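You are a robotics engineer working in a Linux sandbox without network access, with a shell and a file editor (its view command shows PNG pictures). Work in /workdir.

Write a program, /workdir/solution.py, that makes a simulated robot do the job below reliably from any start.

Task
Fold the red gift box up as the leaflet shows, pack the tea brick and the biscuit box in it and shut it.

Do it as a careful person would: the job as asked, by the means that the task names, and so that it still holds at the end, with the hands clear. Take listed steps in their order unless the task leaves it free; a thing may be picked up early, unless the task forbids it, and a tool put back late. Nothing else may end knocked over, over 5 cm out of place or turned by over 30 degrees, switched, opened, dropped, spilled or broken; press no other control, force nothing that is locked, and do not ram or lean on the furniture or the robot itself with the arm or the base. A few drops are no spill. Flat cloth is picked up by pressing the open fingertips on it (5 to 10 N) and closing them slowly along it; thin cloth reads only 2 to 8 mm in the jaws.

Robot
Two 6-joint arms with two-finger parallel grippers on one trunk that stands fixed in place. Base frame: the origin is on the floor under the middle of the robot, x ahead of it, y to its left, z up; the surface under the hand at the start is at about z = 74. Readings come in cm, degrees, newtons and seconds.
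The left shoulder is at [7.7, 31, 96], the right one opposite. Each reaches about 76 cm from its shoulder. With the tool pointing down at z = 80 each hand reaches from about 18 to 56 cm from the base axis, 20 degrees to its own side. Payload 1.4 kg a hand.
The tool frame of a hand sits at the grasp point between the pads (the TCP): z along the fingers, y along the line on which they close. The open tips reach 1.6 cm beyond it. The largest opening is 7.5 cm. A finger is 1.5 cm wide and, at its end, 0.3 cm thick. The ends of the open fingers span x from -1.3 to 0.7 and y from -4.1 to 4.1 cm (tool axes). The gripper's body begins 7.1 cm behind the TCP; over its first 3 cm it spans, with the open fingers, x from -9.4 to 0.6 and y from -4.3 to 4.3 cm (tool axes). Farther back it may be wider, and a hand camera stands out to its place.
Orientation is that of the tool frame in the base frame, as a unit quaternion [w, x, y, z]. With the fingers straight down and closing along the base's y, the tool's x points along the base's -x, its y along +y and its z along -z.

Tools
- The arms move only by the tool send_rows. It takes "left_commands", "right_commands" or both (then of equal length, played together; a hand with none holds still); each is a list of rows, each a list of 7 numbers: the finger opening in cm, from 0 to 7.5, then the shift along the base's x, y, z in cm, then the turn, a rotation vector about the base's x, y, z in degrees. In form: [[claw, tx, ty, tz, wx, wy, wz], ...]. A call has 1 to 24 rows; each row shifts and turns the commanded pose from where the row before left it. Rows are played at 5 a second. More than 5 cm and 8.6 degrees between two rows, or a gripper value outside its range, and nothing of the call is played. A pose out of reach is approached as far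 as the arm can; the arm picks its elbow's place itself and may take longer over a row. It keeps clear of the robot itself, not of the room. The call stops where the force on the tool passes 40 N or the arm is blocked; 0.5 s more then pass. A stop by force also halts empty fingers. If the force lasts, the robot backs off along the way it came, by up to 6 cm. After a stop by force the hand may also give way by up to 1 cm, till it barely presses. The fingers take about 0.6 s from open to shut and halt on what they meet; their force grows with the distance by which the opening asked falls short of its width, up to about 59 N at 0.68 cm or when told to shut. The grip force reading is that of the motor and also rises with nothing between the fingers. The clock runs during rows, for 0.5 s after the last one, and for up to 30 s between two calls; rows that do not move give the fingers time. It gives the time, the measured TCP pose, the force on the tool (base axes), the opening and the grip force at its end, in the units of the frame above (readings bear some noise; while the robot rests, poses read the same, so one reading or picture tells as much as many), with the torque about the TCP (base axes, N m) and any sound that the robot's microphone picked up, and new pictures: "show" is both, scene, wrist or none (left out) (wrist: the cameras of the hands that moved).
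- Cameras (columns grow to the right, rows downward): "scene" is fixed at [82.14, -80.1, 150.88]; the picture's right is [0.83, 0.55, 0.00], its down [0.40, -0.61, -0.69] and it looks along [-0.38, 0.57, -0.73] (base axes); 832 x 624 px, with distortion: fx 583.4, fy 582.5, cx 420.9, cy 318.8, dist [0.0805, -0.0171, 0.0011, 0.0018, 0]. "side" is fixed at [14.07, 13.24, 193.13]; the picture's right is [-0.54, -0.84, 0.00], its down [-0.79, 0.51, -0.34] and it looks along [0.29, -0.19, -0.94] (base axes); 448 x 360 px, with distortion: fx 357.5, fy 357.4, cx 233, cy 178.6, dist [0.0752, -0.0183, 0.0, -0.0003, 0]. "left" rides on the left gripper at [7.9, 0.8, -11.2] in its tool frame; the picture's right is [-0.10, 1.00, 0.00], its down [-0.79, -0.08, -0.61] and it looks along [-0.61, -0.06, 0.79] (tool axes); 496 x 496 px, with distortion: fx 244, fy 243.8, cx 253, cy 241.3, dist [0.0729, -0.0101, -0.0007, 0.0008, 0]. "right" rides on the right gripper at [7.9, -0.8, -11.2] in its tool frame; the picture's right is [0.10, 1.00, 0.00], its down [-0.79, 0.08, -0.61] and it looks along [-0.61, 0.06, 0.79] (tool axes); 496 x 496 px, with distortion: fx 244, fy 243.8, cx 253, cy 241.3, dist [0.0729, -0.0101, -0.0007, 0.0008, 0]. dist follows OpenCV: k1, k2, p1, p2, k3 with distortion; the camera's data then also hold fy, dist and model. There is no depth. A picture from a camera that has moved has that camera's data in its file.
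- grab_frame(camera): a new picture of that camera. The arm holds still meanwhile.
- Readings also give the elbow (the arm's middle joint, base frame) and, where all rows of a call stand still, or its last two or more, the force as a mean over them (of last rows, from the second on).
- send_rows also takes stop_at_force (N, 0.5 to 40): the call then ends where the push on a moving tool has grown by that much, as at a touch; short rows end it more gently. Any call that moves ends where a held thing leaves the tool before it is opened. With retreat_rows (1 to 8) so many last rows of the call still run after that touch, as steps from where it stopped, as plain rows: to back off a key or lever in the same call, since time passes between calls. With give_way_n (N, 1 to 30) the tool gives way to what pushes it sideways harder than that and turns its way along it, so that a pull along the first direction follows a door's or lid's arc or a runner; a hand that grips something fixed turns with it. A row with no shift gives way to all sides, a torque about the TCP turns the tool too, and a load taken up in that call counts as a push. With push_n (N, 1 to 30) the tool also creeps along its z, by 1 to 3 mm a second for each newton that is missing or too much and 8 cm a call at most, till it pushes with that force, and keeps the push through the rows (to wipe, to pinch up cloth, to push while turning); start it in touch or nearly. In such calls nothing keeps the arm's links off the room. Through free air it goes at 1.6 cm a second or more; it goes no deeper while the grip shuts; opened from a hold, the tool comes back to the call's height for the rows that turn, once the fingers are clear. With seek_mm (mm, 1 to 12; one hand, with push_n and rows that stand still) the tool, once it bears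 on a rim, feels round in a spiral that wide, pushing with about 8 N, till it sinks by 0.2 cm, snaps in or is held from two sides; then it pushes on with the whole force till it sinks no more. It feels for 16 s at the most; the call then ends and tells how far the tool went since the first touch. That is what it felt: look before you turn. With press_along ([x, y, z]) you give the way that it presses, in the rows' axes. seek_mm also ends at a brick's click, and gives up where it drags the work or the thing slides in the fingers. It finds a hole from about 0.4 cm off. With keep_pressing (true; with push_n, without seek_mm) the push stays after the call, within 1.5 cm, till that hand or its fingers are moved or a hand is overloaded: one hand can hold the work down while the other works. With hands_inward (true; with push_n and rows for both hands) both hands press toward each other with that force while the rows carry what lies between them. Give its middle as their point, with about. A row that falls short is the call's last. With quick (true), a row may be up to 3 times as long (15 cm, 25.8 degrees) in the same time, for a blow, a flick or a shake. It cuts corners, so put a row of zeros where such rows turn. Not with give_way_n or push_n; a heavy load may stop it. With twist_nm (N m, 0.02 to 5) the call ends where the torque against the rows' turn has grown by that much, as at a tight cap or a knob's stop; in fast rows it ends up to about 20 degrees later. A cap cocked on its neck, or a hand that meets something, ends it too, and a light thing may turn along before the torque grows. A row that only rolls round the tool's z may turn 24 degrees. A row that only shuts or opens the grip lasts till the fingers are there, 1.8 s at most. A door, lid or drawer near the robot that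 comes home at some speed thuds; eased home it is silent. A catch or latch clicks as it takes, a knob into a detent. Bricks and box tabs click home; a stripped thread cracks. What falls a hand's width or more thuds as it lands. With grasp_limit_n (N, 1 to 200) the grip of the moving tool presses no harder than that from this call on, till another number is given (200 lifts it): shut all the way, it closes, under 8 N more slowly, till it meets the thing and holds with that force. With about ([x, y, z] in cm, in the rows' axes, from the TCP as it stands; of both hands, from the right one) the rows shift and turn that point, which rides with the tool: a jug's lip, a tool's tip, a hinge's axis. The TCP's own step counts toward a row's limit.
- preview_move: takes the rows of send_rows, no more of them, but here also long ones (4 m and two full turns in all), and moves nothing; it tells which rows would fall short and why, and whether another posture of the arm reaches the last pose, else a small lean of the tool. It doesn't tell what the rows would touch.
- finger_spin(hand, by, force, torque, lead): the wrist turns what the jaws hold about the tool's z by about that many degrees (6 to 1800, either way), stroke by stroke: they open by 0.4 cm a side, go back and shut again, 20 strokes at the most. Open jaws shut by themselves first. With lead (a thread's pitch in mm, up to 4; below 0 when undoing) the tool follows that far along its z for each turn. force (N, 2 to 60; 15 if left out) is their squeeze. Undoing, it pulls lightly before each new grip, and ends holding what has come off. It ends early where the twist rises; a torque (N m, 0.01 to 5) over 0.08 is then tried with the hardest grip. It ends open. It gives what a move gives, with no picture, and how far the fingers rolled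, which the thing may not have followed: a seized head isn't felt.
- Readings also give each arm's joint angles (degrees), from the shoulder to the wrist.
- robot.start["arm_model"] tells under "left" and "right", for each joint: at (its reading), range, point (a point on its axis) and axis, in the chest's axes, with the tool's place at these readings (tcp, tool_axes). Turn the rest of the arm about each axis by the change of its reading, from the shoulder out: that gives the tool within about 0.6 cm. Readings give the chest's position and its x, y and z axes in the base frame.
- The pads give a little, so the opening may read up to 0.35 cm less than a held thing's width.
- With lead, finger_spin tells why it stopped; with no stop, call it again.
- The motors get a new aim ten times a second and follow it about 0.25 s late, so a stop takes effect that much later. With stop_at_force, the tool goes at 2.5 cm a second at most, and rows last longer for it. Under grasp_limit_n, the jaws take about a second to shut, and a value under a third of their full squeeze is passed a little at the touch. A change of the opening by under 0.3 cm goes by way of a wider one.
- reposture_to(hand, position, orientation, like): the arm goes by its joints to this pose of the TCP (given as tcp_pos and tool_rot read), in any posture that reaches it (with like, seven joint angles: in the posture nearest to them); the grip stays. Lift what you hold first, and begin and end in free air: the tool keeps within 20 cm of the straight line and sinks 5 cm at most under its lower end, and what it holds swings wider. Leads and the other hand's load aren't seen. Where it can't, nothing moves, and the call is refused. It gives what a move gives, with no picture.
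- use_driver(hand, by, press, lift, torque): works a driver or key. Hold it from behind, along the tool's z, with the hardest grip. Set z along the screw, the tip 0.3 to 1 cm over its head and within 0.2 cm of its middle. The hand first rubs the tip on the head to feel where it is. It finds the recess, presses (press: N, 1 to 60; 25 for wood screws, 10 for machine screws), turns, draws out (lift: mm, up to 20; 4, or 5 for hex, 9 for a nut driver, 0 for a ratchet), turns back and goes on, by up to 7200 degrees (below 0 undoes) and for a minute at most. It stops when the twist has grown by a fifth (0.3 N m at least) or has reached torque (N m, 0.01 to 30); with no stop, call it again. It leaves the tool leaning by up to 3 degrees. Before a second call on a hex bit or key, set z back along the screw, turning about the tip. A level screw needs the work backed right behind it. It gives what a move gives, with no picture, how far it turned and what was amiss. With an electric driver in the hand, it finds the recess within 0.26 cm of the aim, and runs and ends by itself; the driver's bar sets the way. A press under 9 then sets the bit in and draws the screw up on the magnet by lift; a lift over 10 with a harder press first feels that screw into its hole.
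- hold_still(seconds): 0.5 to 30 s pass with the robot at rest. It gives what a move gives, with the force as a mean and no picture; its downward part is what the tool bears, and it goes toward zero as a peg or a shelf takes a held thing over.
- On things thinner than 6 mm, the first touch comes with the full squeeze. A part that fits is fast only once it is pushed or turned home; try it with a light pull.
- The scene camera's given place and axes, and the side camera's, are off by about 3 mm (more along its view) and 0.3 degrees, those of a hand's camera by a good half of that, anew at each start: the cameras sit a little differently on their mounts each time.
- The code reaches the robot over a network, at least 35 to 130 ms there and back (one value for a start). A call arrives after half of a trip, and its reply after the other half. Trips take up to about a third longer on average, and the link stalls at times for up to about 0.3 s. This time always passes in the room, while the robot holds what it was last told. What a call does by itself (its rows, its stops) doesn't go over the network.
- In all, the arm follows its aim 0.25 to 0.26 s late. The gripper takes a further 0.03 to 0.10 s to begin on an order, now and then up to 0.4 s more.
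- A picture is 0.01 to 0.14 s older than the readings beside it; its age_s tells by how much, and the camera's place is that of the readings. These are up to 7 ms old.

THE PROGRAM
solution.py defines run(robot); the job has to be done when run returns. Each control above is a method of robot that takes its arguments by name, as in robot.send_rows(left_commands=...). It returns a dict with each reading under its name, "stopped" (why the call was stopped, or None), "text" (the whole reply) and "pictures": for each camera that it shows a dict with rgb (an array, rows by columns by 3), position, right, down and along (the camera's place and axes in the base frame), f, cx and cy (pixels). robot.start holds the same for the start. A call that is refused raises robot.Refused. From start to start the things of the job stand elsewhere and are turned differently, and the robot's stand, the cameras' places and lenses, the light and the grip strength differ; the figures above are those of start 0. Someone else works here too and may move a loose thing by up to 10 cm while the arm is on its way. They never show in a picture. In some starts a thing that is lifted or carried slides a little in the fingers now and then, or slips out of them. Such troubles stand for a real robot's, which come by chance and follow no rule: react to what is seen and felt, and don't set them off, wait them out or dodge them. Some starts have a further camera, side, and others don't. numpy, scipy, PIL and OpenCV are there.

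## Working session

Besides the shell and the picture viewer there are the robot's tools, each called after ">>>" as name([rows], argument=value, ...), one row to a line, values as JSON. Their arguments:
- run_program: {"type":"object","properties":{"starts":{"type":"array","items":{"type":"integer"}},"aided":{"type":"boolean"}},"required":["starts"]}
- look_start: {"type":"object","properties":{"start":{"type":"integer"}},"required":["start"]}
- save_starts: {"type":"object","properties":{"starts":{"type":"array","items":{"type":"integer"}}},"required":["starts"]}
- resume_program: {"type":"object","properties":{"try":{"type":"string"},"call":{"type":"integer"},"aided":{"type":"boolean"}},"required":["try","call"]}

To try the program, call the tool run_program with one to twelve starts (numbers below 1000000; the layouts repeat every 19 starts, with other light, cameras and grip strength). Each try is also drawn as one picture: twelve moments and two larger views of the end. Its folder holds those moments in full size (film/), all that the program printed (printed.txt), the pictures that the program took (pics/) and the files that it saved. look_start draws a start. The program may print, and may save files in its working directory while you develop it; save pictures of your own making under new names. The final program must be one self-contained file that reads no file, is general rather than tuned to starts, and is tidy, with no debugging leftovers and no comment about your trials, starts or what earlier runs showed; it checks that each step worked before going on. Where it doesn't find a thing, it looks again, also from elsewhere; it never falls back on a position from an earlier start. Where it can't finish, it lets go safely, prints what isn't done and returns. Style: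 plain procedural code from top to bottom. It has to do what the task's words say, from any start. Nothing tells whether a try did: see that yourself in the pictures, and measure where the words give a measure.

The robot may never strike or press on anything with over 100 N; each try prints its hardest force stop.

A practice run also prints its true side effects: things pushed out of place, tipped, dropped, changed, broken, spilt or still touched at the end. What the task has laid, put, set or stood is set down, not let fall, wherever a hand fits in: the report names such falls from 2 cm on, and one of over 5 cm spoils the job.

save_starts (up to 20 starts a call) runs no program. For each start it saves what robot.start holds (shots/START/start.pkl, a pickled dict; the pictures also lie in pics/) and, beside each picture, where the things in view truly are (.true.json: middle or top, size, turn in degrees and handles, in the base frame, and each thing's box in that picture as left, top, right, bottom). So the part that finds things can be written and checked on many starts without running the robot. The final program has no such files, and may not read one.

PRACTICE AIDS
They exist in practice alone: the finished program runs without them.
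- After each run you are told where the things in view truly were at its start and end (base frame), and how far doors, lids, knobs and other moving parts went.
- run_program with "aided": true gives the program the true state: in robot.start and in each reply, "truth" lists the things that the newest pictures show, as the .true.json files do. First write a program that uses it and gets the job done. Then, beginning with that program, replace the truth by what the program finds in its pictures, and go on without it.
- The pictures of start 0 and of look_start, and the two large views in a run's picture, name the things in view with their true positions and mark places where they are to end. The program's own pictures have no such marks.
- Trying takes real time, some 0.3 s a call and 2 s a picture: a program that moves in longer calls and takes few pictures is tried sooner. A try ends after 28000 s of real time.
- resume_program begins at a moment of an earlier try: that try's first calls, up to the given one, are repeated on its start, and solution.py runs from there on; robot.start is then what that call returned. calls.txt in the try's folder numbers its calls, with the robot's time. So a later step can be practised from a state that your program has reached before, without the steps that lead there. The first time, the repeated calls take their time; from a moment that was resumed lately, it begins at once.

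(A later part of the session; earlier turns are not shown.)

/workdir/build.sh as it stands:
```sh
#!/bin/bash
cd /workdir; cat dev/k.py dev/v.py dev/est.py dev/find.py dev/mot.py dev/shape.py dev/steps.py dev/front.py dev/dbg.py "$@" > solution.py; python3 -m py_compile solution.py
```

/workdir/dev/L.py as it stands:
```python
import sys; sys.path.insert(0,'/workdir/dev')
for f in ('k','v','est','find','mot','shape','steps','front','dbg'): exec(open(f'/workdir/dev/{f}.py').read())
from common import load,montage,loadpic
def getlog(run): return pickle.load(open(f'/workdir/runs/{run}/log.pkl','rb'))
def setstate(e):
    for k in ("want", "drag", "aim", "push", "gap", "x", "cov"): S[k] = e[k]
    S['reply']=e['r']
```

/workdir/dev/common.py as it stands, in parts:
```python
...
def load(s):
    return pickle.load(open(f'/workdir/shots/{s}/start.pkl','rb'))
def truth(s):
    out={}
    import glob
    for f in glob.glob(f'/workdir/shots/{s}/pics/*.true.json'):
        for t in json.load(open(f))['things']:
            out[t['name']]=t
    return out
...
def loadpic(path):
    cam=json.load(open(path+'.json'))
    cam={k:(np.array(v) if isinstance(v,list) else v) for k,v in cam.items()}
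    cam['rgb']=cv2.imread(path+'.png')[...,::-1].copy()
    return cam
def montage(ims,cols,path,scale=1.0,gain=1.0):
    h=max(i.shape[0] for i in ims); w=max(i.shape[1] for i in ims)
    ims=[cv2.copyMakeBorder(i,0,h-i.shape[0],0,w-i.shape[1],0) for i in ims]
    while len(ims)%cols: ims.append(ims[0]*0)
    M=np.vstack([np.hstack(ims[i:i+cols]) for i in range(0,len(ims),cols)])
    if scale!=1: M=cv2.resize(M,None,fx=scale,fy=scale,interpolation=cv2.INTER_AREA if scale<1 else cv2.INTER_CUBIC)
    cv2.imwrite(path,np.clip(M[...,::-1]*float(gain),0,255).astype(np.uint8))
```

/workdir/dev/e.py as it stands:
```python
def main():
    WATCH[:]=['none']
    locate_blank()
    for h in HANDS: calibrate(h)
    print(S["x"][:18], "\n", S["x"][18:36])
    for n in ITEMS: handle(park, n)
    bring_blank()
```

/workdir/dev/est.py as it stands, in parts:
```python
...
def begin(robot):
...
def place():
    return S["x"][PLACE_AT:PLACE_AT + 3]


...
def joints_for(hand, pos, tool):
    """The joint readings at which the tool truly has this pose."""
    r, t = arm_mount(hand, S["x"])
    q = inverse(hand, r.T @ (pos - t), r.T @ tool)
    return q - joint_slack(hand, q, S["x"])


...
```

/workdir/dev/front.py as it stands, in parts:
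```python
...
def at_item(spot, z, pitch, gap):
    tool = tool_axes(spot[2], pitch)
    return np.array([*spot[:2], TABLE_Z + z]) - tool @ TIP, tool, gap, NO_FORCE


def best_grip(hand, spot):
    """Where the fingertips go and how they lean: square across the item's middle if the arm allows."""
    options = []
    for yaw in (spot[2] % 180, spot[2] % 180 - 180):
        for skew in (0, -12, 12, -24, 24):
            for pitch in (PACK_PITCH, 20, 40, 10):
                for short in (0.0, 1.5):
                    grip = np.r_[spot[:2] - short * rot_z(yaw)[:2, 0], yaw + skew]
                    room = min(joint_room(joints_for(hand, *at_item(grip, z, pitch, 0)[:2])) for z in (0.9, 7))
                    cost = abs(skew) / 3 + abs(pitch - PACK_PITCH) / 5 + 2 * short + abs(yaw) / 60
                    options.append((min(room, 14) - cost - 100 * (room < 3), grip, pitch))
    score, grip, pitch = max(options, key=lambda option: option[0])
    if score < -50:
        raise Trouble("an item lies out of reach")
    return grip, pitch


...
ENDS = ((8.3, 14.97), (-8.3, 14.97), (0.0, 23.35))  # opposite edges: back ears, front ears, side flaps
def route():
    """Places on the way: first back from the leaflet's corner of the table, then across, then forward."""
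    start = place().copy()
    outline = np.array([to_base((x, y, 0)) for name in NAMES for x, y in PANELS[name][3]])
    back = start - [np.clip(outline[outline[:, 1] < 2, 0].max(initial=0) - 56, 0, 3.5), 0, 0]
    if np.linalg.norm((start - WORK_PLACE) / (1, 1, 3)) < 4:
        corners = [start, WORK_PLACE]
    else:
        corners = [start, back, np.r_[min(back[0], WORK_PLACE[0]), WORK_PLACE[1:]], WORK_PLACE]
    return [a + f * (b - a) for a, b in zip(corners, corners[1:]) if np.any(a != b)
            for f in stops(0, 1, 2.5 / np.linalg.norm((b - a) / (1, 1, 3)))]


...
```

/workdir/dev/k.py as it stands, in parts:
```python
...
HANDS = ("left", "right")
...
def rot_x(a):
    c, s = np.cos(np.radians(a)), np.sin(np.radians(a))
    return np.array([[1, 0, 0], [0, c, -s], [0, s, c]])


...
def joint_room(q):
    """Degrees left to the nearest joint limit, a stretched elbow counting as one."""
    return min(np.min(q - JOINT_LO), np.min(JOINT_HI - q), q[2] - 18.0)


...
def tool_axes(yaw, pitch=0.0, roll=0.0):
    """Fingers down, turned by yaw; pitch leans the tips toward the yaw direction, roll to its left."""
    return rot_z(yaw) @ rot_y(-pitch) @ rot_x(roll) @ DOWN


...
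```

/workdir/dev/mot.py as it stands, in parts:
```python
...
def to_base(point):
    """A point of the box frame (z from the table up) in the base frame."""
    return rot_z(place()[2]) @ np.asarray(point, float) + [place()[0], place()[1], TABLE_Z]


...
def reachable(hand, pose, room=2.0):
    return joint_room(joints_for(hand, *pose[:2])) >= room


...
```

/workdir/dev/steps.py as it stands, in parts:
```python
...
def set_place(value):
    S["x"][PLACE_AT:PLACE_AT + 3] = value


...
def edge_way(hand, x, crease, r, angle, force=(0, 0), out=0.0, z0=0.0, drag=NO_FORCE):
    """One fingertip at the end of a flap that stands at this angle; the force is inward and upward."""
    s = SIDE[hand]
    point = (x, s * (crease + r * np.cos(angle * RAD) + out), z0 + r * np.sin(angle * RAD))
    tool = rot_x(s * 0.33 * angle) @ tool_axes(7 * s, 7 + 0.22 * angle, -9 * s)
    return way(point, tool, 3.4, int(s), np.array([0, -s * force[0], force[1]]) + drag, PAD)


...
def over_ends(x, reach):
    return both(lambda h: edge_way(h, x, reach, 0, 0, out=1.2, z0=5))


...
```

```bash
cd /workdir; cat > /tmp/r1.py <<'E'
exec(open('/workdir/dev/L.py').read())
import common
class R: pass
for st in (1,5,6,9,17):
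    r=R(); r.start=load(st); begin(r); T=common.truth(st); b=T['red gift box']; set_place([*b['centre'][:2],b['yaw']+90])
    print(st,place())
    rt=route(); p0=place().copy()
    for e in ENDS:
        for w in ([p0]+rt)[::4]:
            set_place(w); o=over_ends(*e)
            print('  ',e,np.round(w),*[(np.round(o[h][0][:2]),np.round(joints_for(h,*o[h][:2])),round(joint_room(joints_for(h,*o[h][:2])))) for h in HANDS if not reachable(h,o[h],5) or o[h][0][0]<27])
        set_place(p0)
E
python3 /tmp/r1.py | sed 's/array//g; s/np.float64//g' | cut -c1-170
```

```text
1 [42.6  9.1 27. ]
   (8.3, 14.97) [43.  9. 27.] (([57., -0.]), ([27., 81., 14., 77., 82.,  8.]), -4)
   (8.3, 14.97) [39. 10. 14.] (([51., -2.]), ([28., 77., 19., 74., 84., 22.]), 1)
   (-8.3, 14.97) [43.  9. 27.]
   (-8.3, 14.97) [39. 10. 14.]
   (0.0, 23.35) [43.  9. 27.]
   (0.0, 23.35) [39. 10. 14.]
5 [ 37.8  -9.  -29. ]
   (8.3, 14.97) [ 38.  -9. -29.] (([53., -0.]), ([30., 80., 14., 77., 82.,  8.]), -4)
   (8.3, 14.97) [ 34.  -5. -23.]
   (8.3, 14.97) [ 34.   4. -10.]
   (8.3, 14.97) [36. 11.  0.]
   (-8.3, 14.97) [ 38.  -9. -29.] (([ 24., -18.]), ([ 25.,  -4., 151.,  22.,  91.,  60.]), 24)
   (-8.3, 14.97) [ 34.  -5. -23.] (([ 21., -15.]), ([ 35.,  -4., 151.,  22.,  92.,  64.]), 24)
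   (-8.3, 14.97) [ 34.   4. -10.] (([24., -9.]), ([ 42.,  10., 136.,  23.,  91.,  58.]), 39)
   (-8.3, 14.97) [36. 11.  0.]
   (0.0, 23.35) [ 38.  -9. -29.]
   (0.0, 23.35) [ 34.  -5. -23.] (([ 26., -26.]), ([  1.,  -2., 149.,  22.,  86.,  30.]), 26)
   (0.0, 23.35) [ 34.   4. -10.]
   (0.0, 23.35) [36. 11.  0.]
6 [40.3 -1.6 34. ]
   (8.3, 14.97) [40. -2. 34.] (([56., -9.]), ([20., 80., 14., 80., 80., -7.]), -4)
   (8.3, 14.97) [37.  2. 24.]
   (8.3, 14.97) [37.  9.  5.]
   (-8.3, 14.97) [40. -2. 34.] (([26.,  6.]), ([ 46.,  13., 132.,  26.,  96.,  86.]), 32)
   (-8.3, 14.97) [37.  2. 24.] (([24., 12.]), ([ 38.,   3., 144.,  22.,  93.,  68.]), 31)
   (-8.3, 14.97) [37.  9.  5.]
   (0.0, 23.35) [40. -2. 34.]
   (0.0, 23.35) [37.  2. 24.]
   (0.0, 23.35) [37.  9.  5.]
9 [ 32.7  11.3 -39. ]
   (8.3, 14.97) [ 33.  11. -39.]
   (8.3, 14.97) [ 29.  11. -26.]
   (8.3, 14.97) [29. 11.  0.]
   (8.3, 14.97) [38. 11.  0.]
   (-8.3, 14.97) [ 33.  11. -39.] (([17.,  5.]), ([ 70.,  23., 118.,  34., 100., 115.]), 3)
   (-8.3, 14.97) [ 29.  11. -26.] (([16.,  1.]), ([ 70.,  16., 127.,  29.,  98., 102.]), 16)
   (-8.3, 14.97) [29. 11.  0.] (([21., 26.]), ([  4.,  -9., 155.,  26.,  82.,  11.]), 20) (([21., -4.]), ([ 53.,  14., 130.,  24.,  91.,  60.]), 45)
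   (-8.3, 14.97) [38. 11.  0.]
   (0.0, 23.35) [ 33.  11. -39.] (([19., -7.]), ([ 58.,   4., 143.,  26.,  98., 103.]), 15)
   (0.0, 23.35) [ 29.  11. -26.] (([ 19., -10.]), ([ 50.,   0., 147.,  23.,  95.,  82.]), 28)
   (0.0, 23.35) [29. 11.  0.]
   (0.0, 23.35) [38. 11.  0.]
17 [40.6  3.  30. ]
   (8.3, 14.97) [41.  3. 30.] (([56., -5.]), ([24., 80., 14., 79., 81.,  1.]), -4)
   (8.3, 14.97) [37.  6. 20.]
   (8.3, 14.97) [37. 11.  0.]
   (-8.3, 14.97) [41.  3. 30.] (([26., 12.]), ([ 35.,   8., 139.,  23.,  93.,  71.]), 36)
   (-8.3, 14.97) [37.  6. 20.] (([25., 17.]), ([ 26.,   1., 147.,  21.,  90.,  53.]), 28)
   (-8.3, 14.97) [37. 11.  0.]
   (0.0, 23.35) [41.  3. 30.]
   (0.0, 23.35) [37.  6. 20.]
   (0.0, 23.35) [37. 11.  0.]
```

```bash
cd /workdir; python3 - <<'E'
s=open('dev/steps.py').read()
s=s.replace('''    tool = rot_x(s * 0.33 * angle) @ tool_axes(7 * s, 7 + 0.22 * angle, -9 * s)
''','''    stretch = np.clip(np.linalg.norm(to_base(point)[:2] - (6, 30 * s)) - 48, 0, 15)
    tool = rot_x(s * 0.33 * angle) @ tool_axes(7 * s, 7 + 0.22 * angle + 2 * stretch, -9 * s)
''')
open('dev/steps.py','w').write(s)
s=open('dev/front.py').read()
s=s.replace('''    back = start - [np.clip(outline[outline[:, 1] < 2, 0].max(initial=0) - 56, 0, 3.5), 0, 0]
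''','''    room = min(to_base((8.3, y, 0))[0] for y in (-16.2, 16.2)) - 27.5
    back = start - [np.clip(min(outline[outline[:, 1] < 2, 0].max(initial=0) - 56, room), 0, 3.5), 0, 0]
''')
open('dev/front.py','w').write(s)
E
./build.sh dev/e.py; for s in $(seq 0 18); do echo -n "-- $s"; python3 dev/dry.py $s | tr '\n' ' '; echo; done 2>&1 | cut -c1-250; for s in $(seq 0 18); do echo -n "-- $s"; JIT=9 SEED=$s python3 dev/dry.py $s | tr '\n' ' '; echo; done 2>&1 | cut -c1-200
```

```text
-- 0   ends 8.3 15.0 13.0 12.0   dry calls 41 time 90 
-- 1   ends 8.3 15.0 7.0 6.0   dry calls 40 time 80 
-- 2   ends 8.3 15.0 15.0 14.0   dry calls 41 time 84 
-- 3   ends 8.3 15.0 18.0 17.0   dry calls 41 time 87 
-- 4   ends 8.3 15.0 14.0 13.0   dry calls 41 time 86 
-- 5   ends 8.3 15.0 14.0 13.0   dry calls 41 time 85 
-- 6   ends 8.3 15.0 11.0 10.0   dry calls 40 time 81 
-- 7   ends 8.3 15.0 10.0 9.0   dry calls 40 time 83 
-- 8   ends 8.3 15.0 7.0 6.0   dry calls 40 time 82 
-- 9   ends 8.3 15.0 11.0 10.0   dry calls 40 time 85 
-- 10   ends 8.3 15.0 12.0 11.0   dry calls 40 time 82 
-- 11   ends 8.3 15.0 8.0 7.0   dry calls 40 time 79 
-- 12   ends 8.3 15.0 8.0 7.0   dry calls 40 time 82 
-- 13   ends 8.3 15.0 11.0 10.0   dry calls 40 time 83 
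-- 14   ends 8.3 15.0 8.0 7.0   dry calls 40 time 81 
-- 15   ends 8.3 15.0 11.0 10.0   dry calls 41 time 83 
-- 16   ends 8.3 15.0 12.0 11.0   dry calls 41 time 85 
-- 17   ends 8.3 15.0 10.0 9.0   dry calls 40 time 84 
-- 18   ends 8.3 15.0 10.0 9.0   dry calls 41 time 85 
-- 0   ends 8.3 15.0 13.0 12.0   dry calls 41 time 87 
-- 1   ends 8.3 15.0 7.0 6.0   dry calls 40 time 81 
-- 2   ends 8.3 15.0 15.0 14.0   dry calls 41 time 82 
-- 3   ends 8.3 15.0 18.0 17.0   dry calls 41 time 86 
-- 4   ends 8.3 15.0 14.0 13.0   dry calls 41 time 87 
-- 5   ends 8.3 15.0 14.0 13.0   dry calls 41 time 86 
-- 6   ends 8.3 15.0 11.0 10.0   dry calls 40 time 81 
-- 7   ends 8.3 15.0 10.0 9.0   dry calls 40 time 84 
-- 8   ends 8.3 15.0 7.0 6.0   dry calls 40 time 83 
-- 9   ends 8.3 15.0 11.0 10.0   dry calls 41 time 89 
-- 10   ends 8.3 15.0 12.0 11.0   dry calls 40 time 82 
-- 11   ends 8.3 15.0 8.0 7.0   dry calls 40 time 79 BEAM -0.6 left grip 3 of 4 | move(8, **{hand: [at_item(grip, z, pitch, 7.5) for z in (5, 2.6)]}) BEAM -0.6 left grip 0 of 4 | move(3, 1, **{hand: a
-- 12tea brick: an item lies out of reach tea brick: an item lies out of reach tea brick: an item lies out of reach TROUBLE an item lies out of reach dry calls 21 time 41 
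-- 13   ends 8.3 15.0 11.0 10.0   dry calls 40 time 83 
-- 14   ends 8.3 15.0 8.0 7.0   dry calls 40 time 79 
-- 15   ends 8.3 15.0 11.0 10.0   dry calls 41 time 84 
-- 16   ends 8.3 15.0 12.0 11.0   dry calls 41 time 86 
-- 17   ends 8.3 15.0 10.0 9.0   dry calls 40 time 83 
-- 18   ends 8.3 15.0 10.0 9.0   dry calls 41 time 86 
```

```bash
cd /workdir; python3 - <<'E'
s=open('dev/front.py').read()
s=s.replace('''                    room = min(joint_room(joints_for(hand, *at_item(grip, z, pitch, 0)[:2])) for z in (0.9, 7))
''','''                    low, high = (at_item(grip, z, pitch, 0)[:2] for z in (0.9, 7))
                    room = min(joint_room(joints_for(hand, *low)), joint_room(joints_for(hand, *high)), trunk_room(*low))
''')
s=s.replace('''def best_grip(''','''def trunk_room(pos, tool):
    """How far the gripper's body and its camera stay from the beam that carries the arms."""
    points = pos + np.array([[-9.4, -5, -7], [-9.4, 5, -7], [9.5, 0, -11], [0, -6.4, -7], [0, 6.4, -7]]) @ tool.T
    return np.min(np.maximum(points[:, 0] - 16, points[:, 2] - 84))


def best_grip(''')
s=s.replace("options.append((min(room, 14) - cost - 100 * (room < 3), grip, pitch))","options.append((min(room, 12) - cost - 100 * (room < 3), grip, pitch))")
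s=s.replace("joint_room(joints_for(hand, *high)), trunk_room(*low))","joint_room(joints_for(hand, *high)))")
s=s.replace("100 * (room < 3), grip","100 * (min(room, trunk_room(*low)) < 3), grip")
open('dev/front.py','w').write(s)
E
./build.sh dev/e.py; JIT=9 SEED=11 python3 dev/dry.py 11; python3 dev/dry.py 9
```

```text
   ends 8.3 15.0 8.0 7.0  
dry calls 40 time 79
   ends 8.3 15.0 11.0 10.0  
dry calls 40 time 85
```

>>> run_program(starts=[5,9,12,6], aided=true)

```text
start 5: the program ran to its end; ended at 120 s after 55 calls; force stops 0; side effects: none; picture: runs/059_start5/film.png
truly, at the start (base frame, cm): red gift box middle [37.8, -9.0, 74.1], turned -119.0 degrees; tea brick middle [53.1, 30.5, 75.0], turned 125.0 degrees; red gift box inside top [38.2, -9.2, 74.3], turned -119.0 degrees; biscuit box middle [53.8, -42.8, 74.9], turned -41.0 degrees; red gift box right outer wall middle [31.5, -20.5, 74.1], turned to -0.0 degrees (shut 90.0, open 0.0); red gift box right front ear middle [24.1, -15.3, 74.1], turned to -0.0 degrees (shut 90.0, open 0.0); red gift box right wall top middle [29.8, -23.7, 74.1], turned to 0.0 degrees (shut 90.0, open 0.0); red gift box right inner wall middle [28.1, -26.7, 74.1], turned to 0.0 degrees (shut 90.0, open 0.0); red gift box front wall middle [29.8, -4.6, 74.1], turned to 0.0 degrees (shut 90.0, open 0.0); red gift box right back ear middle [39.9, -24.0, 74.1], turned to 0.0 degrees (shut 90.0, open 0.0); red gift box back wall middle [45.9, -13.4, 74.1], turned to -0.0 degrees (shut 90.0, open 0.0); red gift box right lid wing middle [48.4, -27.5, 74.1], turned to 0.0 degrees (shut 90.0, open 0.0); red gift box left front ear middle [35.7, 6.0, 74.1], turned to -0.0 degrees (shut 90.0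, open 0.0); red gift box lid middle [53.7, -17.7, 74.1], turned to -0.0 degrees (shut 90.0, open 0.0); red gift box left outer wall middle [44.1, 2.5, 74.1], turned to -0.0 degrees (shut 90.0, open 0.0); red gift box left back ear middle [51.5, -2.7, 74.1], turned to 0.0 degrees (shut 90.0, open 0.0)
truly, at the end (base frame, cm): red gift box middle [38.5, 10.7, 74.2], turned -90.0 degrees; tea brick middle [46.4, 46.8, 75.0], turned 179.0 degrees; red gift box inside top [38.9, 10.7, 74.3], turned -90.0 degrees; biscuit box middle [45.0, -43.0, 74.9], turned 0.0 degrees; red gift box left back ear middle [47.6, 22.8, 74.2], turned to 1.2 degrees (shut 90.0, open 0.0); red gift box right back ear middle [47.5, -1.4, 74.2], turned to 0.1 degrees (shut 90.0, open 0.0); red gift box right wall top middle [38.5, -6.0, 74.2], turned to 0.0 degrees (shut 90.0, open 0.0); red gift box left wall top middle [38.6, 27.4, 74.2], turned to 0.0 degrees (shut 90.0, open 0.0); red gift box right outer wall middle [38.5, -2.4, 74.2], turned to -0.0 degrees (shut 90.0, open 0.0); red gift box left outer wall middle [38.6, 23.8, 74.2], turned to 0.0 degrees (shut 90.0, open 0.0); red gift box right inner wall middle [38.5, -9.5, 74.2], turned to 0.0 degrees (shut 90.0, open 0.0); red gift box left inner wall middle [38.6, 30.9, 74.2], turned to 0.0 degrees (shut 90.0, open 0.0); red gift box left lid wing middle [56.8, 21.8, 74.2], turned to 0.0 degrees (shut 90.0, open 0.0); red gift box right lid wing middle [56.7, -0.4, 74.2], turned to 0.0 degrees (shut 90.0, open 0.0); red gift box back wall middle [47.7, 10.7, 74.2], turned to -0.0 degrees (shut 90.0, open 0.0); red gift box right front ear middle [29.5, -1.4, 74.2], turned to 0.0 degrees (shut 90.0, open 0.0)
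truly, parts that move: red gift box right outer wall turns from 90 (shut) to 0 (open) degrees: -0 at the start, -0 to -0 on the way, -0 at the end; red gift box right front ear turns from 90 (shut) to 0 (open) degrees: -0 at the start, -0 to -0 on the way, 0 at the end; red gift box right wall top turns from 90 (shut) to 0 (open) degrees: 0 at the start, 0 to 0 on the way, 0 at the end; red gift box right inner wall turns from 90 (shut) to 0 (open) degrees: 0 at the start, 0 to 0 on the way, 0 at the end; red gift box front wall turns from 90 (shut) to 0 (open) degrees: 0 at the start, 0 to 0 on the way, 0 at the end; red gift box right back ear turns from 90 (shut) to 0 (open) degrees: 0 at the start, 0 to 0.1 on the way, 0.1 at the end; red gift box back wall turns from 90 (shut) to 0 (open) degrees: -0 at the start, -0 to -0 on the way, -0 at the end; red gift box right lid wing turns from 90 (shut) to 0 (open) degrees: 0 at the start, 0 to 0 on the way, 0 at the end
   round blank 84.5 38.5 -9.0 -28.0  
#1 look 0.97 [ 37.6  -8.9 -28.4] ([37.8, -9.0], -29.0, 0) 
#2 look 0.97 [ 37.7  -8.9 -28.5] ([37.8, -9.0], -29.0, 0) 
   shares 95.8 99.2  
#3 look 0.97 [ 37.7  -8.8 -28.5] ([37.8, -9.0], -29.0, 0) 
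   shares 95.5 97.7  
#4 look 0.90 [ 37.7  -8.8 -28.5] ([37.8, -9.0], -29.0, 0) 
   shares 92.0 87.5  
#5 look 0.92 [ 37.7  -8.8 -28.5] ([37.8, -9.0], -29.0, 0) 
   shares 95.8 89.0  
#7 look 0.95 [ 37.6  -8.8 -28.5] ([37.8, -9.0], -29.0, 0) 
   shares 95.1 95.5  
#8 look 0.91 [ 37.6  -8.8 -28.4] ([37.8, -9.0], -29.0, 0) 
   shares 89.7 93.0  
#9 look 0.89 [ 37.6  -8.8 -28.4] ([37.8, -9.0], -29.0, 0) 
   shares 93.6 78.3  
#10 look 0.92 [ 37.6  -8.8 -28.4] ([37.8, -9.0], -29.0, 0) 
   shares 93.5 89.9  
[-0.63  0.34 -0.35  2.45 -1.89 -3.97  0.22  0.34 -0.38 -0.16 -0.09  0.12  0.09  0.05 -0.02  0.07 -0.24 -0.  ] 
 [-0.49  0.28  0.2   2.45 -2.    1.16  0.87 -0.23 -0.3  -0.19 -0.41 -0.1   0.01  0.07 -0.01 -0.04 -0.27 -0.02]
   round tea brick 92.0 52.5 31.0 -60.0  
#13 tea brick 0.84 [ 52.6  30.9 -54.7] [-0.5  0.4  0.3]
 #15 l [-5.7 42.1  0.9] [-0.1 -0.  -0.1] [0. 0. 0.] F [-1.  0.  1.] g7.49 
 #17 l [-5.7 42.1  2.4] [-0.7 -0.4 -1.1] [0. 0. 0.] F [-2. -1. -2.] g5.11 
   round biscuit box 95.8 53.5 -42.5 -40.0  
#24 biscuit box 0.86 [ 53.6 -42.8 -40.4] [-0.2  0.   0.6]
 #26 r [ 30.2 -22.2   0.9] [-0.1 -0.1 -0.1] [0. 0. 0.] F [0. 1. 0.] g7.46 
 #28 r [ 30.2 -22.2   2.4] [-0.5 -0.2 -0.8] [0. 0. 0.] F [ 3.  1. -2.] g4.58 
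   ends 8.3 15.0 14.0 13.0  
#34 look 0.80 [ 37.5  -8.8 -28.4] ([37.8, -9.0], -29.0, 0) 
   shares 83.2 72.7 80.1  
#41 look 0.81 [39.1 11.2 -2.5] ([39.5, 10.9], -3.0, 0) 
   shares 76.6 82.9 86.1  
   ends 8.3 15.0 2.0 1.0  
#42 look 0.76 [39.1 11.2 -2.6] ([39.5, 10.9], -3.0, 0) 
   shares 75.0 76.6 76.4  
#48 look 0.81 [38.5 12.  -0.4] ([38.8, 11.7], -1.0, 0) 
   shares 77.6 82.6 85.5  
   ends 8.3 15.0 2.0 1.0  
#49 look 0.74 [38.5 12.  -0.4] ([38.8, 11.7], -1.0, 0) 
   shares 75.8 73.1 73.6  
#55 look 0.82 [38.2 11.   0.1] ([38.5, 10.7], 0.0, 0) 
   shares 79.8 81.0 85.1

start 9: the program ran to its end; ended at 103 s after 47 calls; force stops 0; side effects: none; picture: runs/059_start9/film.png
truly, at the start (base frame, cm): red gift box middle [32.7, 11.3, 74.1], turned -129.0 degrees; tea brick middle [54.3, 36.8, 75.0], turned 102.0 degrees; red gift box inside top [33.0, 11.1, 74.3], turned -129.0 degrees; biscuit box middle [33.3, -18.0, 74.9], turned -103.0 degrees; red gift box right outer wall middle [24.5, 1.1, 74.1], turned to -0.0 degrees (shut 90.0, open 0.0); red gift box right wall top middle [22.2, -1.7, 74.1], turned to 0.0 degrees (shut 90.0, open 0.0); red gift box right back ear middle [32.1, -3.8, 74.1], turned to 0.0 degrees (shut 90.0, open 0.0); red gift box right inner wall middle [20.0, -4.4, 74.1], turned to 0.0 degrees (shut 90.0, open 0.0); red gift box right front ear middle [18.0, 7.5, 74.1], turned to -0.0 degrees (shut 90.0, open 0.0); red gift box back wall middle [39.8, 5.6, 74.1], turned to -0.0 degrees (shut 90.0, open 0.0); red gift box right lid wing middle [39.9, -8.8, 74.1], turned to 0.0 degrees (shut 90.0, open 0.0); red gift box front wall middle [25.6, 17.0, 74.1], turned to 0.0 degrees (shut 90.0, open 0.0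); red gift box lid middle [46.8, -0.1, 74.1], turned to -0.0 degrees (shut 90.0, open 0.0); red gift box left back ear middle [47.3, 15.1, 74.1], turned to 0.0 degrees (shut 90.0, open 0.0); red gift box left outer wall middle [40.9, 21.5, 74.1], turned to -0.0 degrees (shut 90.0, open 0.0); red gift box tuck flap middle [53.5, -5.5, 74.1], turned to -0.0 degrees (shut 90.0, open 0.0)
truly, at the end (base frame, cm): red gift box middle [38.0, 11.2, 74.1], turned -91.0 degrees; tea brick middle [45.2, 46.8, 75.0], turned -180.0 degrees; red gift box inside top [38.4, 11.2, 74.3], turned -91.0 degrees; biscuit box middle [44.6, -42.8, 74.9], turned 180.0 degrees; red gift box left back ear middle [47.1, 23.3, 74.2], turned to 0.8 degrees (shut 90.0, open 0.0); red gift box right back ear middle [46.8, -1.0, 74.2], turned to 0.1 degrees (shut 90.0, open 0.0); red gift box left wall top middle [38.1, 27.9, 74.2], turned to 0.0 degrees (shut 90.0, open 0.0); red gift box left outer wall middle [38.1, 24.3, 74.2], turned to 0.0 degrees (shut 90.0, open 0.0); red gift box right wall top middle [37.8, -5.4, 74.2], turned to 0.0 degrees (shut 90.0, open 0.0); red gift box right outer wall middle [37.8, -1.9, 74.2], turned to 0.0 degrees (shut 90.0, open 0.0); red gift box right inner wall middle [37.7, -9.0, 74.2], turned to 0.0 degrees (shut 90.0, open 0.0); red gift box left inner wall middle [38.2, 31.5, 74.2], turned to 0.0 degrees (shut 90.0, open 0.0); red gift box right lid wing middle [56.0, -0.1, 74.2], turned to 0.0 degrees (shut 90.0, open 0.0); red gift box left lid wing middle [56.3, 22.1, 74.2], turned to 0.0 degrees (shut 90.0, open 0.0); red gift box back wall middle [47.1, 11.1, 74.1], turned to 0.0 degrees (shut 90.0, open 0.0); red gift box lid middle [56.1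, 11.0, 74.2], turned to 0.0 degrees (shut 90.0, open 0.0)
truly, parts that move: red gift box right outer wall turns from 90 (shut) to 0 (open) degrees: -0 at the start, -0 to -0 on the way, 0 at the end; red gift box right wall top turns from 90 (shut) to 0 (open) degrees: 0 at the start, 0 to 0 on the way, 0 at the end; red gift box right back ear turns from 90 (shut) to 0 (open) degrees: 0 at the start, 0 to 0.1 on the way, 0.1 at the end; red gift box right inner wall turns from 90 (shut) to 0 (open) degrees: 0 at the start, 0 to 0 on the way, 0 at the end; red gift box right front ear turns from 90 (shut) to 0 (open) degrees: -0 at the start, -0 to -0 on the way, -0 at the end; red gift box back wall turns from 90 (shut) to 0 (open) degrees: -0 at the start, -0 to -0 on the way, 0 at the end; red gift box right lid wing turns from 90 (shut) to 0 (open) degrees: 0 at the start, 0 to 0 on the way, 0 at the end; red gift box front wall turns from 90 (shut) to 0 (open) degrees: 0 at the start, 0 to 0 on the way, 0 at the end
   round blank 66.8 32.5 10.5 -36.0  
#1 look 0.93 [ 32.7  11.6 -38.8] ([32.7, 11.3], -39.0, 0) 
#2 look 0.80 [ 32.7  11.6 -38.9] ([32.7, 11.3], -39.0, 0) 
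   shares 81.7 78.7  
#3 look 0.82 [ 32.8  11.6 -38.9] ([32.7, 11.3], -39.0, 0) 
   shares 75.2 92.3  
#4 look 0.73 [ 32.8  11.6 -38.9] ([32.7, 11.3], -39.0, 0) 
   shares 76.4 69.2  
#5 look 0.87 [ 32.8  11.6 -38.9] ([32.7, 11.3], -39.0, 0) 
   shares 81.8 92.8  
#7 look 0.78 [ 32.8  11.6 -38.9] ([32.7, 11.3], -39.0, 0) 
   shares 75.5 80.7  
#8 look 0.83 [ 32.8  11.7 -38.9] ([32.7, 11.3], -39.0, 0) 
   shares 80.7 85.9  
#9 look 0.74 [ 32.8  11.7 -38.9] ([32.7, 11.3], -39.0, 0) 
   shares 79.3 66.2  
#10 look 0.85 [ 32.8  11.7 -38.9] ([32.7, 11.3], -39.0, 0) 
   shares 78.2 94.3  
[-0.42  0.07 -0.16 -2.23 -1.81 -3.47 -0.83  0.41 -0.13  0.1  -0.11  0.08  0.03 -0.07  0.01  0.05 -0.16  0.04] 
 [-0.1  -0.08 -0.25 -0.21  0.48  2.83 -0.23  0.08 -0.    0.07  0.23 -0.02 -0.01 -0.08 -0.04  0.03 -0.21  0.04]
   round tea brick 86.9 54.0 38.0 -80.0  
#13 tea brick 0.70 [ 54.5  37.2 -77.9] [0.2 0.4 0.1]
 #15 l [ 0.8 33.5  0.9] [ 0.  -0.2  0. ] [0. 0. 0.] F [0. 0. 1.] g7.49 
 #17 l [ 0.8 33.5  2.4] [-0.1 -0.5 -0.6] [0. 0. 0.] F [-0. -1. -3.] g5.15 
   round biscuit box 88.6 33.5 -18.0 80.0  
#24 biscuit box 0.82 [ 33.6 -17.6  76.9] [ 0.3  0.4 -0.1]
 #26 r [ 19.  -22.3   0.9] [-0.2 -0.2 -0.4] [0. 0. 0.] F [1. 0. 0.] g7.47 
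 #28 r [ 19.  -22.3   2.4] [-0.  -0.1 -0.2] [0. 0. 0.] F [ 0.  0. -3.] g4.62 
   ends 8.3 15.0 11.0 10.0  
#34 look 0.71 [ 32.8  11.7 -38.9] ([32.7, 11.3], -39.0, 0) 
   shares 69.1 72.2 74.8  
#40 look 0.81 [39.4 11.2 -1.5] ([39.3, 10.8], -1.0, 0) 
   shares 81.0 75.9 87.1  
   ends 8.3 15.0 2.0 1.0  
#41 look 0.78 [39.4 11.2 -1.5] ([39.3, 10.8], -1.0, 0) 
   shares 82.2 73.8 74.8  
#47 look 0.81 [38.1 11.6 -0.7] ([38.0, 11.2], -1.0, 0) 
   shares 81.4 76.3 85.0

start 12: the program ran to its end; ended at 102 s after 47 calls; force stops 0; side effects: none; picture: runs/059_start12/film.png
truly, at the start (base frame, cm): red gift box middle [44.4, 0.3, 74.1], turned -83.0 degrees; tea brick middle [68.8, 19.1, 75.0], turned 165.0 degrees; red gift box inside top [44.8, 0.3, 74.3], turned -83.0 degrees; biscuit box middle [52.6, -33.0, 74.9], turned 148.0 degrees; red gift box left front ear middle [34.0, 11.2, 74.1], turned to -0.0 degrees (shut 90.0, open 0.0); red gift box left wall top middle [42.4, 16.8, 74.1], turned to 0.0 degrees (shut 90.0, open 0.0); red gift box left outer wall middle [42.8, 13.3, 74.1], turned to -0.0 degrees (shut 90.0, open 0.0); red gift box left inner wall middle [42.0, 20.3, 74.1], turned to 0.0 degrees (shut 90.0, open 0.0); red gift box front wall middle [35.4, -0.8, 74.1], turned to 0.0 degrees (shut 90.0, open 0.0); red gift box left back ear middle [51.9, 13.4, 74.1], turned to 0.0 degrees (shut 90.0, open 0.0); red gift box back wall middle [53.5, 1.4, 74.1], turned to -0.0 degrees (shut 90.0, open 0.0); red gift box right front ear middle [36.9, -12.8, 74.1], turned to -0.0 degrees (shut 90.0, open 0.0); red gift box left lid wing middle [61.2, 13.5, 74.1], turned to 0.0 degrees (shut 90.0, open 0.0); red gift box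 right outer wall middle [46.0, -12.7, 74.1], turned to -0.0 degrees (shut 90.0, open 0.0); red gift box lid middle [62.4, 2.4, 74.1], turned to -0.0 degrees (shut 90.0, open 0.0); red gift box right wall top middle [46.4, -16.3, 74.1], turned to 0.0 degrees (shut 90.0, open 0.0)
truly, at the end (base frame, cm): red gift box middle [38.5, 10.7, 74.2], turned -89.0 degrees; tea brick middle [46.2, 47.4, 75.0], turned 179.0 degrees; red gift box inside top [38.9, 10.7, 74.3], turned -89.0 degrees; biscuit box middle [45.2, -42.5, 74.9], turned -180.0 degrees; red gift box right back ear middle [47.8, -1.2, 74.2], turned to 0.1 degrees (shut 90.0, open 0.0); red gift box left back ear middle [47.2, 23.0, 74.2], turned to 0.3 degrees (shut 90.0, open 0.0); red gift box right wall top middle [38.9, -6.0, 74.2], turned to 0.0 degrees (shut 90.0, open 0.0); red gift box right outer wall middle [38.8, -2.4, 74.2], turned to 0.0 degrees (shut 90.0, open 0.0); red gift box right inner wall middle [39.0, -9.5, 74.2], turned to 0.0 degrees (shut 90.0, open 0.0); red gift box left wall top middle [38.1, 27.4, 74.2], turned to 0.0 degrees (shut 90.0, open 0.0); red gift box left outer wall middle [38.2, 23.8, 74.2], turned to 0.0 degrees (shut 90.0, open 0.0); red gift box left inner wall middle [38.0, 30.9, 74.2], turned to 0.0 degrees (shut 90.0, open 0.0); red gift box left lid wing middle [56.4, 22.2, 74.2], turned to 0.1 degrees (shut 90.0, open 0.0); red gift box right lid wing middle [56.9, 0.0, 74.2], turned to 0.0 degrees (shut 90.0, open 0.0); red gift box back wall middle [47.6, 10.9, 74.2], turned to 0.0 degrees (shut 90.0, open 0.0); red gift box right front ear middle [29.8, -1.6, 74.2], turned to 0.1 degrees (shut 90.0, open 0.0)
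truly, parts that move: red gift box left front ear turns from 90 (shut) to 0 (open) degrees: -0 at the start, -0 to 0.1 on the way, 0.1 at the end; red gift box left wall top turns from 90 (shut) to 0 (open) degrees: 0 at the start, 0 to 0 on the way, 0 at the end; red gift box left outer wall turns from 90 (shut) to 0 (open) degrees: -0 at the start, -0 to -0 on the way, 0 at the end; red gift box left inner wall turns from 90 (shut) to 0 (open) degrees: 0 at the start, 0 to 0 on the way, 0 at the end; red gift box front wall turns from 90 (shut) to 0 (open) degrees: 0 at the start, 0 to 0 on the way, 0 at the end; red gift box left back ear turns from 90 (shut) to 0 (open) degrees: 0 at the start, 0 to 0.3 on the way, 0.3 at the end; red gift box back wall turns from 90 (shut) to 0 (open) degrees: -0 at the start, -0 to -0 on the way, 0 at the end; red gift box right front ear turns from 90 (shut) to 0 (open) degrees: -0 at the start, -0 to 0.1 on the way, 0.1 at the end
   round blank 86.3 44.5 0.5 8.0  
#1 look 0.91 [44.4  0.1  7. ] ([44.4, 0.3], 7.0, 0) 
#2 look 0.98 [44.4  0.1  6.9] ([44.4, 0.3], 7.0, 0) 
   shares 98.3 97.4  
#3 look 0.93 [44.4  0.1  6.9] ([44.4, 0.3], 7.0, 0) 
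   shares 98.0 87.0  
#4 look 0.88 [44.4  0.1  6.9] ([44.4, 0.3], 7.0, 0) 
   shares 94.8 77.1  
#5 look 0.96 [44.4  0.1  6.9] ([44.4, 0.3], 7.0, 0) 
   shares 98.6 91.8  
#7 look 0.94 [44.4  0.1  6.9] ([44.4, 0.3], 7.0, 0) 
   shares 98.6 89.3  
#8 look 0.94 [44.4  0.1  6.9] ([44.4, 0.3], 7.0, 0) 
   shares 98.3 88.7  
#9 look 0.88 [44.4  0.1  6.9] ([44.4, 0.3], 7.0, 0) 
   shares 96.2 73.5  
#10 look 0.95 [44.4  0.1  6.9] ([44.4, 0.3], 7.0, 0) 
   shares 98.0 90.6  
[-0.74  0.1   0.12  1.63 -2.43  4.6   0.58  0.41 -0.18 -0.2   0.31  0.13  0.08  0.09  0.01  0.   -0.17 -0.04] 
 [-0.49  0.74 -0.12  2.03 -1.9   1.93  0.71 -0.6  -0.1  -0.15 -0.38 -0.1   0.19 -0.08 -0.01  0.06 -0.14  0.03]
   round tea brick 88.0 69.0 19.5 -20.0  
#13 tea brick 0.82 [ 68.6  19.2 -14.8] [-0.2  0.1  0.2]
 #15 l [26.3 16.   0.9] [-0.2  0.1  0.1] [0. 0. 0.] F [2. 0. 0.] g7.48 
 #17 l [26.3 16.   2.4] [-0.5  0.2 -1. ] [0. 0. 0.] F [ 5. -2. -3.] g5.10 
   round biscuit box 93.4 52.5 -33.0 -40.0  
#24 biscuit box 0.83 [ 52.4 -33.3 -31.9] [-0.2 -0.3  0.1]
 #26 r [  3.8 -34.1   0.9] [-0.2  0.  -0. ] [0. 0. 0.] F [-0. -0.  1.] g7.48 
 #28 r [  3.8 -34.2   2.4] [-0.5  0.  -0.8] [0. 0. 0.] F [ 0.  1. -3.] g4.61 
   ends 8.3 15.0 8.0 7.0  
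#34 look 0.81 [44.4  0.1  6.9] ([44.4, 0.3], 7.0, 0) 
   shares 84.7 77.8 76.2  
#40 look 0.89 [38.1 11.9 -2.1] ([38.2, 12.0], -2.0, 0) 
   shares 96.3 77.8 86.7  
   ends 8.3 15.0 2.0 1.0  
#41 look 0.83 [38.1 11.9 -2.1] ([38.2, 12.0], -2.0, 0) 
   shares 90.1 74.8 74.7  
#47 look 0.89 [38.4 10.6  1.4] ([38.5, 10.7], 1.0, 0) 
   shares 95.4 79.1 84.9

start 6: the program ran to its end; ended at 98 s after 47 calls; force stops 0; side effects: none; picture: runs/059_start6/film.png
truly, at the start (base frame, cm): red gift box middle [40.3, -1.6, 74.1], turned -56.0 degrees; tea brick middle [39.5, 30.7, 75.0], turned 150.0 degrees; red gift box inside top [40.6, -1.4, 74.3], turned -56.0 degrees; biscuit box middle [49.9, -39.5, 74.9], turned 144.0 degrees; red gift box left outer wall middle [33.0, 9.3, 74.1], turned to -0.0 degrees (shut 90.0, open 0.0); red gift box left wall top middle [31.0, 12.3, 74.1], turned to 0.0 degrees (shut 90.0, open 0.0); red gift box right front ear middle [39.6, -16.7, 74.1], turned to -0.0 degrees (shut 90.0, open 0.0); red gift box left inner wall middle [29.0, 15.2, 74.1], turned to 0.0 degrees (shut 90.0, open 0.0); red gift box left front ear middle [26.1, 3.5, 74.1], turned to -0.0 degrees (shut 90.0, open 0.0); red gift box left back ear middle [41.0, 13.5, 74.1], turned to 0.0 degrees (shut 90.0, open 0.0); red gift box front wall middle [32.7, -6.7, 74.1], turned to 0.0 degrees (shut 90.0, open 0.0); red gift box right outer wall middle [47.6, -12.5, 74.1], turned to -0.0 degrees (shut 90.0, open 0.0); red gift box right wall top middle [49.6, -15.4, 74.1], turned to 0.0 degrees (shut 90.0, open 0.0); red gift box right inner wall middle [51.6, -18.4, 74.1], turned to 0.0 degrees (shut 90.0, open 0.0); red gift box back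 wall middle [47.9, 3.5, 74.1], turned to -0.0 degrees (shut 90.0, open 0.0); red gift box left lid wing middle [49.2, 17.8, 74.1], turned to 0.0 degrees (shut 90.0, open 0.0)
truly, at the end (base frame, cm): red gift box middle [37.8, 10.8, 74.1], turned -92.0 degrees; tea brick middle [45.7, 47.1, 75.0], turned 180.0 degrees; red gift box inside top [38.2, 10.8, 74.3], turned -92.0 degrees; biscuit box middle [44.8, -43.0, 74.9], turned -180.0 degrees; red gift box right back ear middle [46.4, -1.7, 74.2], turned to 0.1 degrees (shut 90.0, open 0.0); red gift box left back ear middle [47.2, 22.6, 74.2], turned to 0.2 degrees (shut 90.0, open 0.0); red gift box left wall top middle [38.4, 27.5, 74.2], turned to 0.0 degrees (shut 90.0, open 0.0); red gift box left outer wall middle [38.3, 23.9, 74.2], turned to 0.0 degrees (shut 90.0, open 0.0); red gift box left inner wall middle [38.5, 31.0, 74.2], turned to 0.0 degrees (shut 90.0, open 0.0); red gift box right wall top middle [37.2, -5.9, 74.2], turned to 0.0 degrees (shut 90.0, open 0.0); red gift box right outer wall middle [37.3, -2.3, 74.2], turned to 0.0 degrees (shut 90.0, open 0.0); red gift box right lid wing middle [55.6, -1.0, 74.2], turned to 0.0 degrees (shut 90.0, open 0.0); red gift box right inner wall middle [37.1, -9.4, 74.2], turned to 0.0 degrees (shut 90.0, open 0.0); red gift box left lid wing middle [56.4, 21.2, 74.2], turned to 0.0 degrees (shut 90.0, open 0.0); red gift box back wall middle [47.0, 10.5, 74.1], turned to 0.0 degrees (shut 90.0, open 0.0); red gift box left front ear middle [29.2, 23.2, 74.2], turned to 0.0 degrees (shut 90.0, open 0.0)
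truly, parts that move: red gift box left outer wall turns from 90 (shut) to 0 (open) degrees: -0 at the start, -0 to -0 on the way, 0 at the end; red gift box left wall top turns from 90 (shut) to 0 (open) degrees: 0 at the start, 0 to 0 on the way, 0 at the end; red gift box right front ear turns from 90 (shut) to 0 (open) degrees: -0 at the start, -0 to 0.1 on the way, 0.1 at the end; red gift box left inner wall turns from 90 (shut) to 0 (open) degrees: 0 at the start, 0 to 0 on the way, 0 at the end; red gift box left front ear turns from 90 (shut) to 0 (open) degrees: -0 at the start, -0 to -0 on the way, 0 at the end; red gift box left back ear turns from 90 (shut) to 0 (open) degrees: 0 at the start, 0 to 0.2 on the way, 0.2 at the end; red gift box front wall turns from 90 (shut) to 0 (open) degrees: 0 at the start, 0 to 0 on the way, 0 at the end; red gift box right outer wall turns from 90 (shut) to 0 (open) degrees: -0 at the start, -0.1 to -0 on the way, 0 at the end
   round blank 85.3 39.5 -1.5 36.0  
#1 look 0.96 [40.4 -1.4 34.2] ([40.3, -1.6], 34.0, 0) 
#2 look 0.93 [40.5 -1.4 34.1] ([40.3, -1.6], 34.0, 0) 
   shares 92.1 93.4  
#3 look 0.92 [40.5 -1.4 34.1] ([40.3, -1.6], 34.0, 0) 
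   shares 92.1 90.9  
#4 look 0.85 [40.5 -1.3 34.1] ([40.3, -1.6], 34.0, 0) 
   shares 88.5 78.8  
#5 look 0.91 [40.5 -1.3 34.1] ([40.3, -1.6], 34.0, 0) 
   shares 92.4 88.6  
#7 look 0.97 [40.6 -1.3 34. ] ([40.3, -1.6], 34.0, 0) 
   shares 97.2 97.5  
#8 look 0.97 [40.5 -1.3 34.1] ([40.3, -1.6], 34.0, 0) 
   shares 96.0 97.3  
#9 look 0.89 [40.6 -1.3 34. ] ([40.3, -1.6], 34.0, 0) 
   shares 97.7 78.5  
#10 look 0.92 [40.5 -1.3 34. ] ([40.3, -1.6], 34.0, 0) 
   shares 93.4 91.4  
[-0.19  0.09 -0.26 -3.51  0.89 -2.13 -1.57 -0.29 -0.13 -0.02 -0.39  0.04  0.08 -0.06 -0.03 -0.   -0.11  0.03] 
 [ 0.39 -0.1  -0.22 -2.52  1.39  0.34 -0.78  0.29 -0.36  0.11  0.1   0.07 -0.11  0.05  0.11 -0.02 -0.12 -0.02]
   round tea brick 91.5 39.5 31.0 -30.0  
#13 tea brick 0.84 [ 39.9  31.1 -29.3] [0.4 0.4 0.7]
 #15 l [17.6 27.3  0.9] [-0.   0.2 -0.2] [0. 0. 0.] F [ 1. -1.  2.] g7.50 
 #17 l [17.6 27.3  2.4] [-0.3  0.4 -0.3] [0. 0. 0.] F [ 2. -1. -3.] g5.15 
   round biscuit box 94.1 50.5 -39.5 -40.0  
#24 biscuit box 0.88 [ 50.1 -39.2 -35.8] [0.2 0.3 0.2]
 #26 r [-13.3 -36.8   0.9] [-0.1  0.1 -0.1] [0. 0. 0.] F [-0.  1.  1.] g7.50 
 #28 r [-13.3 -36.8   2.4] [-0.3  0.4 -0.7] [0. 0. 0.] F [-2.  2. -2.] g4.62 
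   ends 8.3 15.0 11.0 10.0  
#34 look 0.76 [40.5 -1.3 34. ] ([40.3, -1.6], 34.0, 0) 
   shares 74.1 80.6 74.3  
#40 look 0.78 [39.3 10.7  2.2] ([39.1, 10.3], 2.0, 0) 
   shares 69.3 85.6 86.5  
   ends 8.3 15.0 2.0 1.0  
#41 look 0.75 [39.3 10.7  2.2] ([39.1, 10.3], 2.0, 0) 
   shares 74.7 75.9 75.5  
#47 look 0.76 [38.  11.1 -1.9] ([37.8, 10.8], -2.0, 0) 
   shares 68.1 84.5 83.0
```

```bash
cd /workdir; ls runs/058_start11/pics/*.png | xargs -n1 basename | tr '\n' ' '; head -c 600 runs/058_start11/calls.txt; ls runs/058_start11; ls runs/059_start5/pics | head -20 | tr '\n' ' '; du -sh runs; df -h /workdir | tail -1
```

```text
235_left.png 235_scene.png 256_left.png 256_scene.png 277_left.png 277_right.png 277_scene.png 282_left.png 282_scene.png 293_right.png 293_scene.png 300_left.png 300_right.png 300_scene.png 318_left.png 318_right.png 318_scene.png 336_left.png 336_right.png 336_scene.png 352_left.png 352_right.png 352_scene.png 370_left.png 370_right.png 370_scene.png 1 3.9 s send_rows
2 6.5 s send_rows
3 10.8 s send_rows
4 13.5 s send_rows
5 15.3 s send_rows
6 19.1 s send_rows
7 21.6 s send_rows
8 25.9 s send_rows
9 28.6 s send_rows
10 31.5 s send_rows
11 33.9 s send_rows
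12 35.8 s send_rows
13 37.9 s send_rows
14 39.9 s send_rows
15 42.8 s send_rows
16 44.2 s send_rows
17 46.4 s send_rows
18 48.3 s send_rows
19 50.4 s send_rows
20 52.5 s send_rows
21 55.5 s send_rows
22 57.2 s send_rows
23 58.6 s send_rows
24 60.5 s send_rows
25 63.8 s send_rows
26 65.3 s send_rows
27 66.3 s send_rows
28 68.0 s send_rows
29 69.0 s send_rows
30 70.5 s send_rows
31 72.5 s scalls.txt
film
film.png
log.pkl
pics
printed.txt
solution.py
000_left.json 000_left.png 000_right.json 000_right.png 000_scene.json 000_scene.png 000_side.json 000_side.png 001_left.json 001_left.png 001_right.json 001_right.png 001_scene.json 001_scene.png 002_left.json 002_left.png 002_scene.json 002_scene.png 003_left.json 003_left.png 969M	runs
/dev/vda        252G  2.4G   79G   3% /
```

```bash
cd /workdir; python3 - <<'E'
exec(open('/workdir/dev/L.py').read())
montage([loadpic('runs/058_start11/pics/'+n)['rgb'] for n in ('282_left','293_right','300_left','300_right','370_left','370_right')],3,'/tmp/m.png',0.9,1.3)
E
```

```text
(no output)
```

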